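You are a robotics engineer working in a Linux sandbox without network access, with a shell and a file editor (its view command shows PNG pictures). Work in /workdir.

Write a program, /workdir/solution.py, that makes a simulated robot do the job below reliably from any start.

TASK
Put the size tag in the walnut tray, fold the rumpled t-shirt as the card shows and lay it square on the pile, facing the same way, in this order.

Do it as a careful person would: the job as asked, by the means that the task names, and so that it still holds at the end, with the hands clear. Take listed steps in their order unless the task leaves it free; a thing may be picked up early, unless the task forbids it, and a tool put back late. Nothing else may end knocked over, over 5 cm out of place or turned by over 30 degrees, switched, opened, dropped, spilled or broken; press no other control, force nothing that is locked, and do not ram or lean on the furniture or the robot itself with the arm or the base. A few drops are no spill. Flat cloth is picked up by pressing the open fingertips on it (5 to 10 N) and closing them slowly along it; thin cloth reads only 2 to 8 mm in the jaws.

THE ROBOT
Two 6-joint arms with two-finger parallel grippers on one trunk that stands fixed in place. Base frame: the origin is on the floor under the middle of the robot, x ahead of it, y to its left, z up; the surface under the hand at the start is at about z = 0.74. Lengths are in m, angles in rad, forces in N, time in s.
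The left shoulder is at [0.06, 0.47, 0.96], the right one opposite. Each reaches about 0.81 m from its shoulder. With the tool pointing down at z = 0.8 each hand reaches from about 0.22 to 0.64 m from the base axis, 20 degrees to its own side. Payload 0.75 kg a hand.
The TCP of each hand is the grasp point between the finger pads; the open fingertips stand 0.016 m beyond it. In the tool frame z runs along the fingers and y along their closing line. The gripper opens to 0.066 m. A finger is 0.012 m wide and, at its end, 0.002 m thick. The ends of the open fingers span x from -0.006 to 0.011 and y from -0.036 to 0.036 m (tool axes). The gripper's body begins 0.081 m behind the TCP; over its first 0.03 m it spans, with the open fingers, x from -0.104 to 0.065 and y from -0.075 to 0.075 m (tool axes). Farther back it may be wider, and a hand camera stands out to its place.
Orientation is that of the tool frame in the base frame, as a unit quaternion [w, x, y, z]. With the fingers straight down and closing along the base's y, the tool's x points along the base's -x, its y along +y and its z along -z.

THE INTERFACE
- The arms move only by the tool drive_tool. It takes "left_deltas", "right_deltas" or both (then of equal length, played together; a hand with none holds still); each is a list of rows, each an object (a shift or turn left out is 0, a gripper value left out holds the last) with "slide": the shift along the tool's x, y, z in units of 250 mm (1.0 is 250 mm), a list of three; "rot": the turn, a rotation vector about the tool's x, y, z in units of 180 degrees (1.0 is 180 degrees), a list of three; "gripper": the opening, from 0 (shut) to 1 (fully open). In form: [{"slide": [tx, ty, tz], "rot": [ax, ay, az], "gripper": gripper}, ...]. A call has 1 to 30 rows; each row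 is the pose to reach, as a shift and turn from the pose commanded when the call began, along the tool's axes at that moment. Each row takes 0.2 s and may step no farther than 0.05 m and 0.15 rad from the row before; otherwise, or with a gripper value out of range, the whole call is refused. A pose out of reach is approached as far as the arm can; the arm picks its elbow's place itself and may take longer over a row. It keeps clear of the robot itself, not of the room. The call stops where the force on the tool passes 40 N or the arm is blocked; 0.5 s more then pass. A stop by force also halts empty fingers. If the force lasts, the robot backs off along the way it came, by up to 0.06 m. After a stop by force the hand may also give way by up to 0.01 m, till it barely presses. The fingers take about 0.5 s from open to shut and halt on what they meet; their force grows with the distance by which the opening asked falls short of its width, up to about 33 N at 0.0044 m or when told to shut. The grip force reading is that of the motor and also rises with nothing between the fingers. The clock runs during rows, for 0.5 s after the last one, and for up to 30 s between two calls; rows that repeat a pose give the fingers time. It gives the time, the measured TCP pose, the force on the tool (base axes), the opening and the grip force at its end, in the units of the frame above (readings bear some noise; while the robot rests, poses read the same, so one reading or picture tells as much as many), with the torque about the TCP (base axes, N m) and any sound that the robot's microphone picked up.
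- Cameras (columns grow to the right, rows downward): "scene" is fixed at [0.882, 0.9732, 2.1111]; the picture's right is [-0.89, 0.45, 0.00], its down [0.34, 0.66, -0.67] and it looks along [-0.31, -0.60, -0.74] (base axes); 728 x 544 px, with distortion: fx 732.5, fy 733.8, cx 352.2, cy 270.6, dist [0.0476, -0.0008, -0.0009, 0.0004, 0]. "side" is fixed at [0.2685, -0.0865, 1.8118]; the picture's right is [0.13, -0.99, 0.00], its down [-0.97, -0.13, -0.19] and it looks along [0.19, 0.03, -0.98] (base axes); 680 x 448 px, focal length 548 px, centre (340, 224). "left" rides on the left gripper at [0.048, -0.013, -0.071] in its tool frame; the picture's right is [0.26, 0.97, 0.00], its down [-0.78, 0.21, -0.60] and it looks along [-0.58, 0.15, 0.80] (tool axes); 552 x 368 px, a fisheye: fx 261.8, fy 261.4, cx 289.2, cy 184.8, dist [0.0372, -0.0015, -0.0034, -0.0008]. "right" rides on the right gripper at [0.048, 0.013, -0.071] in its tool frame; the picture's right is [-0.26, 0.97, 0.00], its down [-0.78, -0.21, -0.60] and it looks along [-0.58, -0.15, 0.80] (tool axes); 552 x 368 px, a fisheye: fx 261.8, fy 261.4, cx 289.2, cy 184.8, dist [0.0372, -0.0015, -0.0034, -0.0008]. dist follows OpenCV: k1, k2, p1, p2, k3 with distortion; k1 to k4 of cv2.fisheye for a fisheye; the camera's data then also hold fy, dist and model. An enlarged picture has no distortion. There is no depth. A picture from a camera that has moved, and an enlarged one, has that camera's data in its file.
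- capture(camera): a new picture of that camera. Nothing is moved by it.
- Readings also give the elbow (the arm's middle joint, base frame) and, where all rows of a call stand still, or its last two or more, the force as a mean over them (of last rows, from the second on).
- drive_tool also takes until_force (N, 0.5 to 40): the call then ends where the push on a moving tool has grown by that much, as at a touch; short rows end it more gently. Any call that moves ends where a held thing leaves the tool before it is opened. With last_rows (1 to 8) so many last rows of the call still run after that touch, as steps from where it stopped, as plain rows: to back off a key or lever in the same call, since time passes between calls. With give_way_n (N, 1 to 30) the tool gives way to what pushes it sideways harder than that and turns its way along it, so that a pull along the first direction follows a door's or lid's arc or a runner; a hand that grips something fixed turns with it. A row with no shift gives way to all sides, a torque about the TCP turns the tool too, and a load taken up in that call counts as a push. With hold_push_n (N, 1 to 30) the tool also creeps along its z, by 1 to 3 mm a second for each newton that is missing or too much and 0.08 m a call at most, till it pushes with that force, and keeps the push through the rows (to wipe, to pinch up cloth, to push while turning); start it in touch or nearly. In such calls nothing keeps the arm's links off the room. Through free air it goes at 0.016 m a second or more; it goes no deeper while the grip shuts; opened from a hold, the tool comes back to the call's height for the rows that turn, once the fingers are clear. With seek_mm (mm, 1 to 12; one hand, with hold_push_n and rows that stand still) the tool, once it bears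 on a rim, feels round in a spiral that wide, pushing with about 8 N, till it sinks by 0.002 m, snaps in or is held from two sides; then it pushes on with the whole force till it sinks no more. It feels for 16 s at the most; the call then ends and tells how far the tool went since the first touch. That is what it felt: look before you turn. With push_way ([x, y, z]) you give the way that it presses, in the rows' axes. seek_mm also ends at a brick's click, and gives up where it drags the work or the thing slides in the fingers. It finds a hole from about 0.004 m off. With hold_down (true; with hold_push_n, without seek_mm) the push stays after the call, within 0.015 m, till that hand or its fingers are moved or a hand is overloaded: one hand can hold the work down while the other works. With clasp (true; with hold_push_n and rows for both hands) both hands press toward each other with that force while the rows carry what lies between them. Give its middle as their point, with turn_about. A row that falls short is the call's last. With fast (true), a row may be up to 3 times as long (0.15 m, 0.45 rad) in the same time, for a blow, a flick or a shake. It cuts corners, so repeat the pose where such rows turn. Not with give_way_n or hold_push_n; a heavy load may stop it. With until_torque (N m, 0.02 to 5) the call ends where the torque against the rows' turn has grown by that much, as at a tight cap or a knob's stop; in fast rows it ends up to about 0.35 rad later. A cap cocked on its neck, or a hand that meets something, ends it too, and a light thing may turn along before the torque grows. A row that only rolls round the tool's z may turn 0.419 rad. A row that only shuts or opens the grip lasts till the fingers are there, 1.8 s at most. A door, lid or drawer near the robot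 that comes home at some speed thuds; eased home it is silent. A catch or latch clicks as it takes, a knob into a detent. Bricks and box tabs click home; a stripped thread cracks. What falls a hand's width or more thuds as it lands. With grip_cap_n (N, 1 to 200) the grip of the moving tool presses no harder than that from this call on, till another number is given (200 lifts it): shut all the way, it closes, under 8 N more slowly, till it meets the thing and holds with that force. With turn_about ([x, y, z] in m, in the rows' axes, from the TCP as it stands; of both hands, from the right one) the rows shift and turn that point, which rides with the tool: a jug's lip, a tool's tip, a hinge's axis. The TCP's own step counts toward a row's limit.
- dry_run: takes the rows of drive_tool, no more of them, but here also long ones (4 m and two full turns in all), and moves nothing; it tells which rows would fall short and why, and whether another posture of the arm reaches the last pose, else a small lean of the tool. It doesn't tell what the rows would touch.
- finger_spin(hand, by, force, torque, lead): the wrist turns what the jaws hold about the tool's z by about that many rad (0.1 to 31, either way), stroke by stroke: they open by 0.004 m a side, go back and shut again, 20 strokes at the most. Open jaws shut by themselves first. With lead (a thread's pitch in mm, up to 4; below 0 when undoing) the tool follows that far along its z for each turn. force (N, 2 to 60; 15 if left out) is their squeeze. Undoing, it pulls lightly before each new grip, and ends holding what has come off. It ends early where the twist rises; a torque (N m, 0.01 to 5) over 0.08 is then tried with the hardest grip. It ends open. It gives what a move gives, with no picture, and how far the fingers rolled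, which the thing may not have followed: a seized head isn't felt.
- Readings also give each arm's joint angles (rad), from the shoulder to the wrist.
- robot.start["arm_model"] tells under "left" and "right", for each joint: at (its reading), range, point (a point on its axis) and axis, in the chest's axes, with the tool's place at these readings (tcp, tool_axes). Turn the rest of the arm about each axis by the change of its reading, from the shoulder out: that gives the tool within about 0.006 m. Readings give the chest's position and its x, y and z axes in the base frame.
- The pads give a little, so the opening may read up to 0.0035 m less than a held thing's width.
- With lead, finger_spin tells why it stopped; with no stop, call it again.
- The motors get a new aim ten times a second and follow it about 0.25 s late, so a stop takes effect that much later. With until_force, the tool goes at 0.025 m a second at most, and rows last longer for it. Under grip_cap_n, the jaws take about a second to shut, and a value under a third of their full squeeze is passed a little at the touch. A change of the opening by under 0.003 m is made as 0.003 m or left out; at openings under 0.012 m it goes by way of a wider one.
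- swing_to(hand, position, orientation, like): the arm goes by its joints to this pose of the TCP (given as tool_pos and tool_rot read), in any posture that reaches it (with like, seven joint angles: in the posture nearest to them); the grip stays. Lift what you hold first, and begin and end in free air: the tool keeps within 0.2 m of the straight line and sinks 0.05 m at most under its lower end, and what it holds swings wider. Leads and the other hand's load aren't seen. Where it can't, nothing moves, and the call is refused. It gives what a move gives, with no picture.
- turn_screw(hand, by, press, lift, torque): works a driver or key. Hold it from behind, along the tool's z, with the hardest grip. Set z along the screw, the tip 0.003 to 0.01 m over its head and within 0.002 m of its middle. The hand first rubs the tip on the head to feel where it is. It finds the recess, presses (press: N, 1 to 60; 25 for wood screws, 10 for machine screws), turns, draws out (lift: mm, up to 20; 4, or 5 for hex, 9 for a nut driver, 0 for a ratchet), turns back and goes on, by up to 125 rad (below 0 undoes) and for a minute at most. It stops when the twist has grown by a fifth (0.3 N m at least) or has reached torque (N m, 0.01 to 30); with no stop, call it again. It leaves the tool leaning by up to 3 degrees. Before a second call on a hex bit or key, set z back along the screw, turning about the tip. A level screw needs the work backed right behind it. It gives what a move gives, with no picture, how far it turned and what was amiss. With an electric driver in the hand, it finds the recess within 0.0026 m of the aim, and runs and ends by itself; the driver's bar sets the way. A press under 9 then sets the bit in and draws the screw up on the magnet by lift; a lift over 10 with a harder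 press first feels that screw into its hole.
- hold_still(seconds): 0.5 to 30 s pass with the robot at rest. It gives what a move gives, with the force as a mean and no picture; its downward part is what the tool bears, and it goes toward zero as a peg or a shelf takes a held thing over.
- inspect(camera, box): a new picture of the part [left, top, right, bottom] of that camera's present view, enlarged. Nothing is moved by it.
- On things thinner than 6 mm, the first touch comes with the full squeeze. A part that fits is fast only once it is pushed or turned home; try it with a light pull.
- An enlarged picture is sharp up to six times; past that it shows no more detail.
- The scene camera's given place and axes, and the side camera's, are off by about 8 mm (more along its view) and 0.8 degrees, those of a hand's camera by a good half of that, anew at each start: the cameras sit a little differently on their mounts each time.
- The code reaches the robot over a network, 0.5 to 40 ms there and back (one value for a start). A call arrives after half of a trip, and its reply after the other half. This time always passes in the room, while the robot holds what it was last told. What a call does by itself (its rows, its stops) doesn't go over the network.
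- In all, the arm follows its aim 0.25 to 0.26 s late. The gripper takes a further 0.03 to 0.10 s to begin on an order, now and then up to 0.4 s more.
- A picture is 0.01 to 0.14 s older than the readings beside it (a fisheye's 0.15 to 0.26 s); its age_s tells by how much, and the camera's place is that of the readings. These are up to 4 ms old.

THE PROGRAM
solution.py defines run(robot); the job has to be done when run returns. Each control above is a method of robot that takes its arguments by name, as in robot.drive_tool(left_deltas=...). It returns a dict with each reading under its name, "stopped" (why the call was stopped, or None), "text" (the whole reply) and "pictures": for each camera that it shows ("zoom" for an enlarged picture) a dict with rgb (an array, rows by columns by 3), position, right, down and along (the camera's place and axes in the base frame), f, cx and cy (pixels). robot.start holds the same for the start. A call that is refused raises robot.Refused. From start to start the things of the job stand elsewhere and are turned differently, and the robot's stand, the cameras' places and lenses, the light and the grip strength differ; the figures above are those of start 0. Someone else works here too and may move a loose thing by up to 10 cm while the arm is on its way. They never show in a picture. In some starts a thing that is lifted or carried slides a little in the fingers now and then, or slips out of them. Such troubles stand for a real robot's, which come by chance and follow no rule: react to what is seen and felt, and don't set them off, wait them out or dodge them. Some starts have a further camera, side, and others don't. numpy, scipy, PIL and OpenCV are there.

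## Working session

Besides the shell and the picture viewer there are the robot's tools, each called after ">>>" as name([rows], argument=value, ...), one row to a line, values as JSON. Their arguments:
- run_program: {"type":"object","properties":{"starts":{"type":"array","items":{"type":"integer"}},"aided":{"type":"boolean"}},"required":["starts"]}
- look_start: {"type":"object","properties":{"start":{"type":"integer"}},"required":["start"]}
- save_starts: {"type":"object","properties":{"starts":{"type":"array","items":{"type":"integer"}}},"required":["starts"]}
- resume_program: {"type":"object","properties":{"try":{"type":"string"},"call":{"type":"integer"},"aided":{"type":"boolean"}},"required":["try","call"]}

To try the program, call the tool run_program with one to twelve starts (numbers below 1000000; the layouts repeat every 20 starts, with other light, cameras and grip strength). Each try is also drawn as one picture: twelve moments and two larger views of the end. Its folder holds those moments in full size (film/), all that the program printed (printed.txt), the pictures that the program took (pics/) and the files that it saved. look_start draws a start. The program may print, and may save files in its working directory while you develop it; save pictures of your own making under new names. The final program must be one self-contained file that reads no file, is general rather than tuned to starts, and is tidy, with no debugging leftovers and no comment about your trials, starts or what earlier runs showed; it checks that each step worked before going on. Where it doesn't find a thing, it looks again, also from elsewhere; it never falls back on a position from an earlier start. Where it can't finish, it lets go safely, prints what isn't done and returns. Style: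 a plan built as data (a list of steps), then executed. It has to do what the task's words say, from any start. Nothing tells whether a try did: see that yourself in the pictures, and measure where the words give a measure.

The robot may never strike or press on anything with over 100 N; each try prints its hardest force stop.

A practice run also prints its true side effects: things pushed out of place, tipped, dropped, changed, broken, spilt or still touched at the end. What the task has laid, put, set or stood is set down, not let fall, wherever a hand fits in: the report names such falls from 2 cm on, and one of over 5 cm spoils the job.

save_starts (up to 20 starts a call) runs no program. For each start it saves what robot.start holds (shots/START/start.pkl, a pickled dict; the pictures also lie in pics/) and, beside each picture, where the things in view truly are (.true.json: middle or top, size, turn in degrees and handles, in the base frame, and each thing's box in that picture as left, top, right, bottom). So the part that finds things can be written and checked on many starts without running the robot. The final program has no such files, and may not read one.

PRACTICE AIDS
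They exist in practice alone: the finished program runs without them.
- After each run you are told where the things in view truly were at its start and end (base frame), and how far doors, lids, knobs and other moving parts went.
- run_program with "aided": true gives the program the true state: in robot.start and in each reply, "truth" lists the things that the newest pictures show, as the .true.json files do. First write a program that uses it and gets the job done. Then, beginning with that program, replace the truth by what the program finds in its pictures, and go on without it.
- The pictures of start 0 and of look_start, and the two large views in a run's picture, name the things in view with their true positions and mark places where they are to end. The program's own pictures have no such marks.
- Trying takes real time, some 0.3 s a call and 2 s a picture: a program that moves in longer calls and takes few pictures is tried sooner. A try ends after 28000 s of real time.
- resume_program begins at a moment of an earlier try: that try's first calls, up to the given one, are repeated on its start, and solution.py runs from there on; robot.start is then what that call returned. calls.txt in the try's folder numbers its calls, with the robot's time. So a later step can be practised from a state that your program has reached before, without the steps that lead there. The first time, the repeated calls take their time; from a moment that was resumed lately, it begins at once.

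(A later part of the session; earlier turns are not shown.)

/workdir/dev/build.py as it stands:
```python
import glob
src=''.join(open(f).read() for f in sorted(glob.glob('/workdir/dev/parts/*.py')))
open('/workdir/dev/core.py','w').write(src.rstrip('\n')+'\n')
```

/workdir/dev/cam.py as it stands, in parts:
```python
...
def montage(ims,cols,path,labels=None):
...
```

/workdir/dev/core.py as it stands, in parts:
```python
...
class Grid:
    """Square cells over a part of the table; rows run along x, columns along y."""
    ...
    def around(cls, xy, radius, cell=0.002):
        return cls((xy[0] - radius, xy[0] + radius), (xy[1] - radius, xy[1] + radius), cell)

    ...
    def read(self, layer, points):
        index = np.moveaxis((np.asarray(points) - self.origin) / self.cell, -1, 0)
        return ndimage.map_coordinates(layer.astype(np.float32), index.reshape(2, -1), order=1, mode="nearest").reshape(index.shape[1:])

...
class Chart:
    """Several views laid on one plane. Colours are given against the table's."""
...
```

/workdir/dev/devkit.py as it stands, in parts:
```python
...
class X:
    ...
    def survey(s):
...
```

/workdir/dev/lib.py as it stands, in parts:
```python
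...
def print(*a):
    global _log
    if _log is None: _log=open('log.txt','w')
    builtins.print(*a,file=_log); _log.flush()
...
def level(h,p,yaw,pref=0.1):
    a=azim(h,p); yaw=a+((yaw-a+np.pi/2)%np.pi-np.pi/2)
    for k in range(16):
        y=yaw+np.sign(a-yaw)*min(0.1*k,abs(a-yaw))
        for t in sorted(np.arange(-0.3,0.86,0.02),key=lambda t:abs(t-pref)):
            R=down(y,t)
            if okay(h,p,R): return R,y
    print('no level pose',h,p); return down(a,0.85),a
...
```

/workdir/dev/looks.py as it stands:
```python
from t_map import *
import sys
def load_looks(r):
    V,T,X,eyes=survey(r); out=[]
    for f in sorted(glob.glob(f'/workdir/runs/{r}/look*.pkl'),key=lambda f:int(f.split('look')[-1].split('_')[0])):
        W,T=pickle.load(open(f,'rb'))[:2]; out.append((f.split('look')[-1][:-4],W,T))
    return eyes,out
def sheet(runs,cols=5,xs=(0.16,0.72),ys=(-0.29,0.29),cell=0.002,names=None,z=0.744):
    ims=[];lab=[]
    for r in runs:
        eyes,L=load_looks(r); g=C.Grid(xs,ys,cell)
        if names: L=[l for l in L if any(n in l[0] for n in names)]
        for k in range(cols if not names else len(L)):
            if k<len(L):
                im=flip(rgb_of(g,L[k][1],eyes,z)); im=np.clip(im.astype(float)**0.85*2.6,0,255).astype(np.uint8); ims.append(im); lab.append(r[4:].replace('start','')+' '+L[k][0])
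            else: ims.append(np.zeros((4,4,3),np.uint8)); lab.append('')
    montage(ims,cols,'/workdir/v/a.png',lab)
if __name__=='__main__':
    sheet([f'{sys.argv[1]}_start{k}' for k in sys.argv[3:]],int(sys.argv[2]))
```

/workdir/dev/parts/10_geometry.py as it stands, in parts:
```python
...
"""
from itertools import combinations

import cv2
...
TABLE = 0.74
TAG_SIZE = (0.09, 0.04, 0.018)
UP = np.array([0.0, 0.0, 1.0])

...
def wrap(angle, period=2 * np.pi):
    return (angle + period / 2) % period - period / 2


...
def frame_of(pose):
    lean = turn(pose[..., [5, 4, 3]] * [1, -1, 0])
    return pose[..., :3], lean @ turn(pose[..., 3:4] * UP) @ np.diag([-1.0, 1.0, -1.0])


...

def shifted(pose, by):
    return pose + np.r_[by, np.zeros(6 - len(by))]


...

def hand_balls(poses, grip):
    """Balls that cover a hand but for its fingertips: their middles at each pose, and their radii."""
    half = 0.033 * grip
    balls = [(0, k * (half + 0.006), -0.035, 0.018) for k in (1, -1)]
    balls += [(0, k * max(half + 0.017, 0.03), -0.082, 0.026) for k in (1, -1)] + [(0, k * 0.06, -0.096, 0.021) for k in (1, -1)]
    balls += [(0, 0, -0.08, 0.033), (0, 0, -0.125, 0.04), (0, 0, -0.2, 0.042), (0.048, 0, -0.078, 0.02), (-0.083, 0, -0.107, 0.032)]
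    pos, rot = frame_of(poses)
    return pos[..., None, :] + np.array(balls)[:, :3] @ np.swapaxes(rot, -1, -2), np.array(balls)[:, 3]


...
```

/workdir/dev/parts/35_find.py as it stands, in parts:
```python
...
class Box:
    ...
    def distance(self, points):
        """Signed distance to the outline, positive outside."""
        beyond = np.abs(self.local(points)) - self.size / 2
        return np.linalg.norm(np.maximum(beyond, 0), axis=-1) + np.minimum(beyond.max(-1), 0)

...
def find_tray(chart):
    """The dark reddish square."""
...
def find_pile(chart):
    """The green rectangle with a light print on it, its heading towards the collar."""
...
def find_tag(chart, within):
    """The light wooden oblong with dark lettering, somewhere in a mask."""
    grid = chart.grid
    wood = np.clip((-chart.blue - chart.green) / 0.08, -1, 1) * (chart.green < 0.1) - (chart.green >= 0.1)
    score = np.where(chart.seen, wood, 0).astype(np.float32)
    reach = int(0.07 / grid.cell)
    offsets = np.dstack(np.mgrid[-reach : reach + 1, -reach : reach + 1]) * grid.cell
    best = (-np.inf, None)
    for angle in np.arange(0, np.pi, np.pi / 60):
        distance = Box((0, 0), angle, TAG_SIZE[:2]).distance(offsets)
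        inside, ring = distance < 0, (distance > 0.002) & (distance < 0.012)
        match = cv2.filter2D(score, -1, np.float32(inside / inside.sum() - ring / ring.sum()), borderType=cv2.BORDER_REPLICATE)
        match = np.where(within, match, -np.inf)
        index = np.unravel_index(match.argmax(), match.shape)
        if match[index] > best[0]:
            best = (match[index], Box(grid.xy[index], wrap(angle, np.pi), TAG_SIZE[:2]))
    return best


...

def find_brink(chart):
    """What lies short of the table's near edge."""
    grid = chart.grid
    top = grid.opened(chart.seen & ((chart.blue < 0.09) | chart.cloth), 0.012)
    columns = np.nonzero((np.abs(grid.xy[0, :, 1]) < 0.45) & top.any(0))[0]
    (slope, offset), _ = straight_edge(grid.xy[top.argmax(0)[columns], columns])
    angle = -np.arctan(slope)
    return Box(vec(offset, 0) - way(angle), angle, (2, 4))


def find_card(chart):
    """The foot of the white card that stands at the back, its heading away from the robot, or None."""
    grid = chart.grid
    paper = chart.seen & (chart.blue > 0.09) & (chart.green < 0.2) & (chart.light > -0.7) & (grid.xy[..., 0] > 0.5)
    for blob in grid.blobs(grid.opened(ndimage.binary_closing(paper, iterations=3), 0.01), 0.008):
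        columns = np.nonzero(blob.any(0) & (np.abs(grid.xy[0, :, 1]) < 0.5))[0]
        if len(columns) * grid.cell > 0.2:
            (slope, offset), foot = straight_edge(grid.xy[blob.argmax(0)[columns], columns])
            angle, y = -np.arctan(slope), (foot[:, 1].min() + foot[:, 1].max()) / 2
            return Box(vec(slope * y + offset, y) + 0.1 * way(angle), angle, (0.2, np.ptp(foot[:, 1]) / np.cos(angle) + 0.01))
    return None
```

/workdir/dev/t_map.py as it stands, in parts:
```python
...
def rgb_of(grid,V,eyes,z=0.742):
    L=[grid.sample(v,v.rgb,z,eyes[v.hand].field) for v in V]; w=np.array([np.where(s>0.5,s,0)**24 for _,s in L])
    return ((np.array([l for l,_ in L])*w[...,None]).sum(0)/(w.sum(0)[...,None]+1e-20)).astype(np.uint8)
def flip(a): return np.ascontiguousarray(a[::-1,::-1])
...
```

View /workdir/v/a.png

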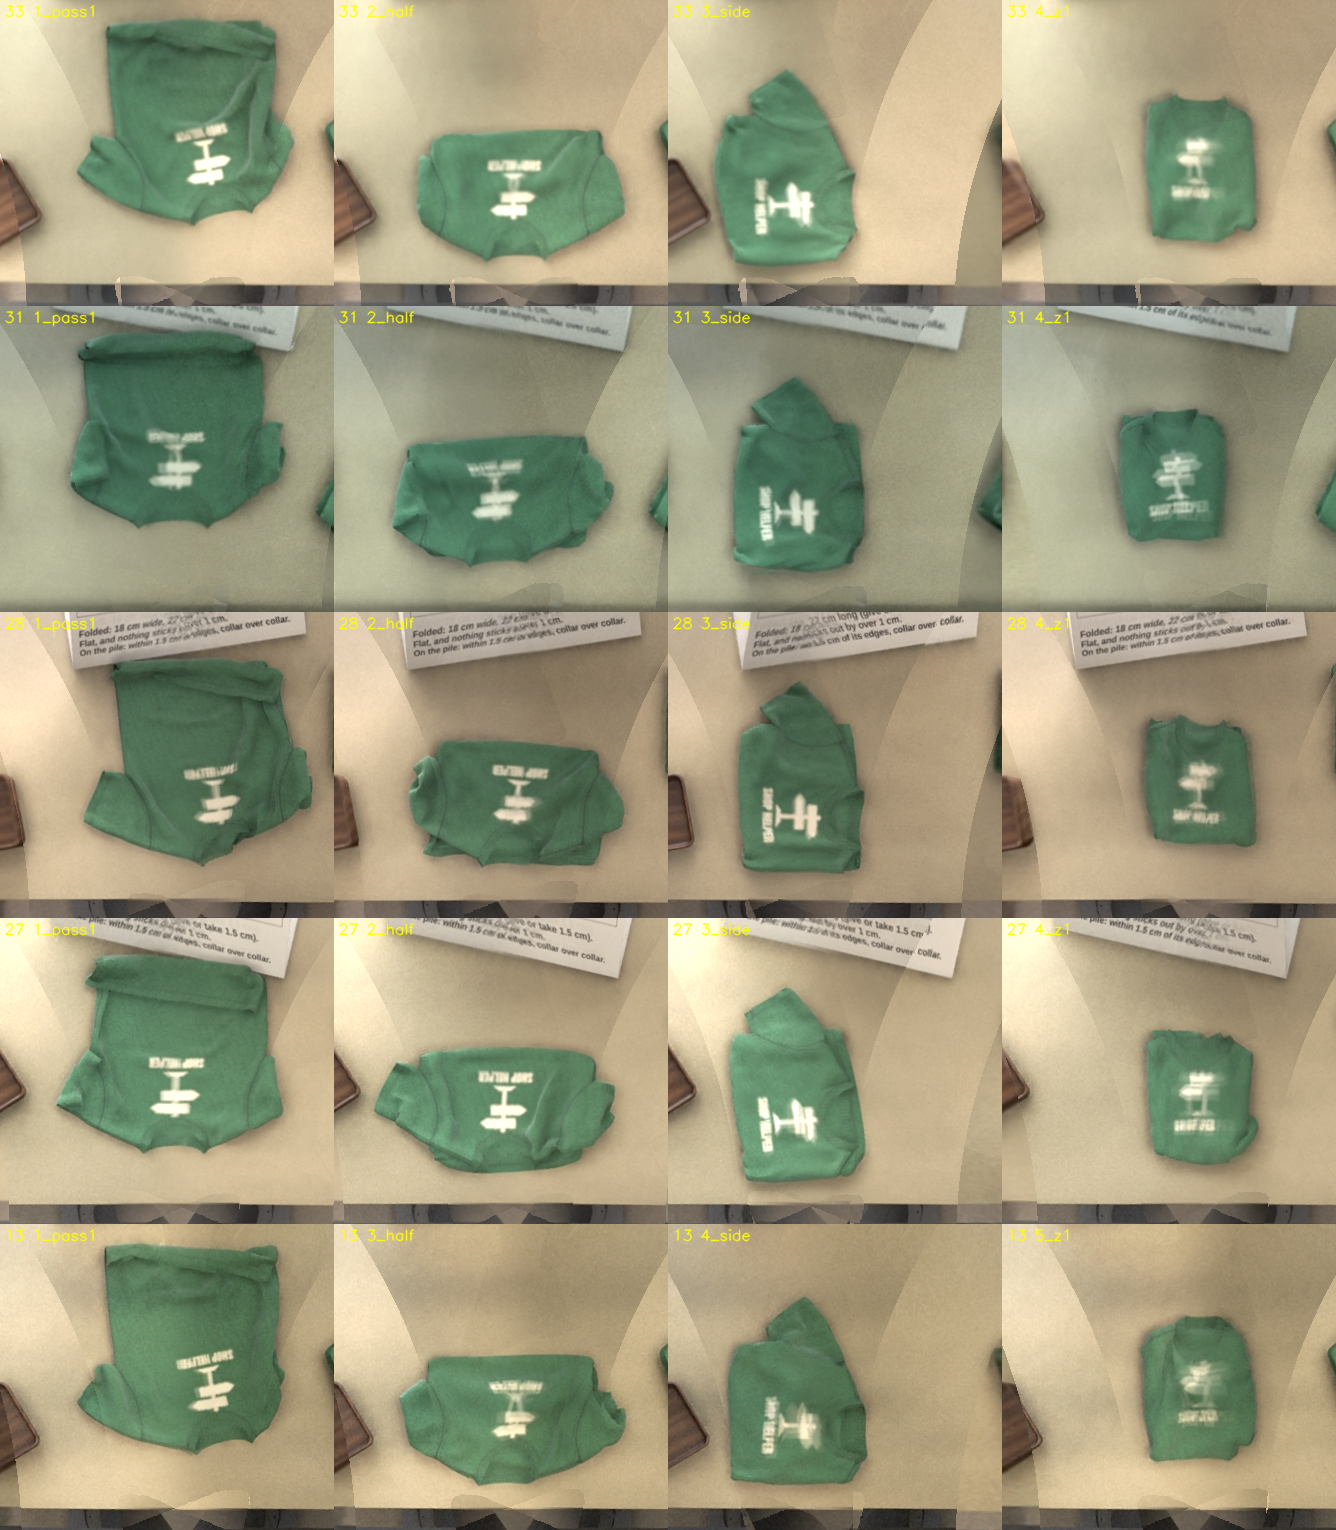

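```bash
cd /workdir/dev; cp -r parts parts_022; python3 - <<'E'
import re
def sub(f,a,b):
    s=open(f).read(); assert a in s,(f,a); open(f,'w').write(s.replace(a,b,1))
g='parts/10_geometry.py'
sub(g,'from itertools import combinations\n','from collections import Counter, namedtuple\nfrom itertools import combinations, product\n')
sub(g,'''TAG_SIZE = (0.09, 0.04, 0.018)
''','''PILE_TOP, PILE_SIZE = TABLE + 0.042, (0.225, 0.185)
TRAY_FLOOR, TRAY_RIM, TRAY_SIZE = TABLE + 0.005, TABLE + 0.022, (0.13, 0.13)
TAG_HEIGHT, TAG_SIZE = 0.018, (0.09, 0.04)
''')
sub(g,'''def shifted(pose, by):''','''def level(xy, z, yaw, lean):
    """Poses with both fingertips at height z about xy, the fingers leaning towards the hand's front."""
    yaw, lean = np.broadcast_arrays(yaw, lean)
    ahead = np.c_[np.cos(yaw), np.sin(yaw)]
    height = z + 0.016 * np.cos(lean) + 0.006 * np.abs(np.sin(lean))
    return np.c_[xy - 0.016 * np.sin(lean)[:, None] * ahead, height, yaw, lean[:, None] * ahead]


def shifted(pose, by):''')
sub(g,'''def hand_balls(''','''def backed(pose, by):
    """A pose drawn back along its fingers."""
    return shifted(pose, -by * frame_of(pose)[1][:, 2])


def hand_balls(''')
f='parts/35_find.py'
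s=open(f).read()
a=s.index('def find_brink'); b=s.index('def find_card')
s=s[:a]+'''def find_table(chart):
    """The table's near edge as x, and its left end as y."""
    xs, ys = chart.grid.xy[:, 0, 0], chart.grid.xy[0, :, 1]
    off = chart.seen & (chart.light < -0.22)
    near = xs[(off.mean(1) > 0.7) & (xs < 0.36)].max(initial=0.17)
    return near, ys[(off[(near < xs) & (xs < 0.6)].mean(0) > 0.85) & (ys > 0.4)].min(initial=0.6)


'''+s[b:]
s=s.replace('TAG_SIZE[:2]','TAG_SIZE')
open(f,'w').write(s)
E
cat > t_b3.py <<'E'
from looks import *
for r in ('011_start0','022_start1','017_start2','015_start6','022_start7','022_start8','022_start9','022_start11','011_start12','022_start13','017_start16','018_start18','018_start19'):
    V,T,X,eyes=survey(r); g=C.Grid((0.12,0.95),(-0.72,0.6),0.003); ch=C.Chart(g,V,eyes,0.742); tr=C.find_tray(C.Chart(g,V,eyes,0.758)); P=C.find_pile(ch); P2=C.find_pile(C.Chart(g,V,eyes,0.765))
    c=C.Chart(C.Grid.around(P.middle,0.2),V,eyes,0.8); sc,tag=C.find_tag(c,P.distance(c.grid.xy)<0.05)
    dy=lambda B,t,o=0,p=180: round(float(C.wrap(np.degrees(B.angle)-t['yaw']-o,p)),1)
    print(r,np.round(C.find_table(ch),3).tolist(),'tray',(1000*(tr.middle-T['walnut tray']['centre'][:2])).round(),dy(tr,T['walnut tray'],0,90),(1000*tr.size).round(),'pile',(1000*(P2.middle-T['top']['centre'][:2])).round(),dy(P2,T['top'],90,360),(1000*P2.size).round(),'tag',round(float(sc),2),(1000*(tag.middle-T['size tag']['centre'][:2])).round(),dy(tag,T['size tag']))
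E
python3 build.py; python3 t_b3.py
```

```text
011_start0 [0.198, 0.6] tray [-5. -1.] 0.5 [128. 125.] pile [-8. -2.] 0.1 [206. 184.] tag 1.8 [-11.   0.] -2.0
022_start1 [0.243, 0.6] tray [-7.  2.] -0.1 [128. 126.] pile [-5.  5.] -1.0 [207. 176.] tag 1.94 [-4.  1.] 4.0
017_start2 [0.192, 0.6] tray [-7.  7.] 0.0 [126. 127.] pile [2. 5.] 0.2 [208. 179.] tag 1.96 [4. 5.] 0.0
015_start6 [0.177, 0.6] tray [-3. -3.] -1.1 [129. 125.] pile [-10.   0.] -1.0 [208. 177.] tag 1.98 [-7. -3.] 2.0
022_start7 [0.198, 0.6] tray [ 2. -7.] -0.7 [128. 127.] pile [-8. -7.] -1.1 [207. 180.] tag 1.61 [-7. -4.] 2.0
022_start8 [0.195, 0.6] tray [-3.  1.] -0.5 [126. 125.] pile [-8.  2.] -1.1 [207. 178.] tag 1.96 [-6. -1.] -1.0
022_start9 [0.297, 0.6] tray [-3. -1.] 0.1 [128. 127.] pile [-8.  2.] -0.8 [207. 177.] tag 1.96 [-6. -1.] 0.0
022_start11 [0.183, 0.6] tray [ 2. -3.] 0.2 [126. 127.] pile [0. 1.] -0.7 [208. 177.] tag 1.93 [ 1. -2.] -1.0
011_start12 [0.249, 0.6] tray [-6.  3.] 0.1 [128. 126.] pile [-4.  5.] -0.0 [207. 180.] tag 1.78 [-6.  6.] -0.0
022_start13 [0.204, 0.6] tray [4. 4.] -1.6 [128. 126.] pile [ 0. -1.] -0.7 [208. 180.] tag 1.98 [ 2. -1.] 1.0
017_start16 [0.21, 0.528] tray [6. 5.] 0.3 [129. 127.] pile [ 7. -0.] -0.5 [207. 184.] tag 1.95 [9. 0.] 1.0
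018_start18 [0.18, 0.522] tray [ 2. -0.] -0.0 [128. 126.] pile [-2. -0.] -0.8 [208. 177.] tag 1.94 [-1. -3.] -2.0
018_start19 [0.297, 0.6] tray [-6.  4.] 1.2 [129. 126.] pile [-5.  3.] -1.0 [208. 178.] tag 1.03 [-7.  3.] -2.0
```

```bash
cd /workdir/dev; cat > t_b4.py <<'E'
from looks import *
ims=[]
for r in ('011_start0','022_start1','017_start2','015_start6','022_start7','022_start8','022_start9','022_start11','011_start12','022_start13','017_start16','018_start18','018_start19','019_start19'):
    V,T,X,eyes=survey(r); g=C.Grid((0.12,0.95),(-0.72,0.6),0.003); P=C.find_pile(C.Chart(g,V,eyes,0.765))
    c=C.Chart(C.Grid.around(P.middle,0.2),V,eyes,0.8); sc,tag=C.find_tag(c,P.distance(c.grid.xy)<0.05); m=tag.distance(c.grid.xy)<-0.003
    c2=C.Chart(g,V,eyes,0.75); tr=C.find_tray(c2); m2=tr.distance(g.xy)<-0.015; m3=(np.abs(g.xy[...,0]-0.43)<0.1)&(np.abs(g.xy[...,1])<0.3)&(tr.distance(g.xy)>0.02)&(g.distance(c2.cloth)>0.02)
    f=lambda c,m:' '.join(str(np.percentile(l[m],(10,50,90)).round(2)) for l in (c.green,c.blue,c.light))
    print(r[4:],'tag',f(c,m),'| tray',f(c2,m2),'| table',f(c2,m3))
    gg=C.Grid.around(tag.middle,0.07,0.0007); ims.append(flip(rgb_of(gg,V,eyes,0.8)))
montage(ims,7,'/workdir/v/a.png')
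E
python3 t_b4.py | sed 's/0\./\./g; s/  */ /g'
```

```text
start0 tag [-.09 -.05 -. ] [-.2 -.07 -.04] [-.3 .09 .29] | tray [-.17 -.15 -.11] [.01 .04 .08] [-.91 -.72 -.56] | table [-. . .01] [-.01 -. .01] [-.14 -.06 .04]
start1 tag [-.14 -.09 -.06] [-.18 -.12 -.08] [-.7 -.1 .06] | tray [-.2 -.19 -.16] [-.02 .01 .05] [-.94 -.76 -.6 ] | table [-.01 -. . ] [-.02 -.01 -. ] [-.21 -.11 . ]
start2 tag [-.13 -.09 -.06] [-.17 -.1 -.07] [-.6 .03 .18] | tray [-.19 -.17 -.13] [. .04 .07] [-.98 -.81 -.65] | table [-.01 -. . ] [-.02 -.01 -. ] [-.16 -.06 .01]
start6 tag [-.12 -.09 -.06] [-.16 -.1 -.06] [-.5 .03 .18] | tray [-.2 -.18 -.14] [-.01 .02 .07] [-1.06 -.9 -.77] | table [-.01 -. . ] [-.02 -.01 -. ] [-.18 -.09 .06]
start7 tag [-.1 -.03 .02] [-.16 -.08 -.02] [-.35 .21 .38] | tray [-.2 -.18 -.16] [-.02 .01 .04] [-.83 -.72 -.6 ] | table [-.02 -. .01] [-.03 -.01 . ] [-.18 -.05 .01]
start8 tag [-.12 -.08 -.05] [-.16 -.09 -.04] [-.59 .01 .15] | tray [-.16 -.13 -.11] [.03 .06 .08] [-.67 -.6 -.51] | table [-.01 -. . ] [-.01 -.01 . ] [-.1 -.03 .01]
start9 tag [-.14 -.09 -.05] [-.18 -.12 -.08] [-.65 -.03 .13] | tray [-.22 -.2 -.17] [-.04 -. .04] [-1.1 -.92 -.76] | table [-. -. .] [-.01 -. . ] [-.08 -. .03]
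start11 tag [-.12 -.08 -.06] [-.17 -.1 -.05] [-.48 .01 .16] | tray [-.21 -.19 -.13] [-.02 .03 .08] [-.99 -.75 -.59] | table [-.01 -.01 . ] [-.02 -.01 -. ] [-.21 -.03 .06]
start12 tag [-.13 -.07 .01] [-.2 -.11 -.05] [-.53 .05 .25] | tray [-.2 -.18 -.15] [-.01 .02 .06] [-1.11 -.9 -.71] | table [-.01 -. . ] [-.02 -.01 . ] [-.19 -.06 -. ]
start13 tag [-.12 -.08 -.06] [-.15 -.09 -.03] [-.57 .06 .21] | tray [-.16 -.14 -.12] [.02 .05 .07] [-.77 -.67 -.57] | table [-.02 -.01 -. ] [-.03 -.01 . ] [-.11 -.05 -. ]
start16 tag [-.12 -.06 -.01] [-.17 -.12 -.09] [-.33 .17 .34] | tray [-.24 -.22 -.19] [-.06 -.02 .02] [-1.06 -.9 -.75] | table [-.01 -. .01] [-.01 -. .01] [-.18 -.02 .12]
start18 tag [-.13 -.09 -.07] [-.17 -.11 -.08] [-.56 -.01 .13] | tray [-.2 -.19 -.16] [-.02 .01 .05] [-.97 -.84 -.7 ] | table [-.01 -. . ] [-.02 -.01 . ] [-.13 -.07 .01]
start19 tag [-.11 -.01 .05] [-.16 -.04 .09] [-.59 -.03 .15] | tray [-.21 -.19 -.16] [-.03 . .04] [-.96 -.76 -.57] | table [-.03 -.02 -. ] [-.03 -.01 . ] [-.2 -.09 -.03]
start19 tag [-.11 -.05 .01] [-.18 -.08 -.03] [-.61 -.08 .09] | tray [-.21 -.19 -.16] [-.03 .01 .04] [-.96 -.75 -.58] | table [-.03 -.01 . ] [-.03 -.01 . ] [-.17 -.06 -.01]
```

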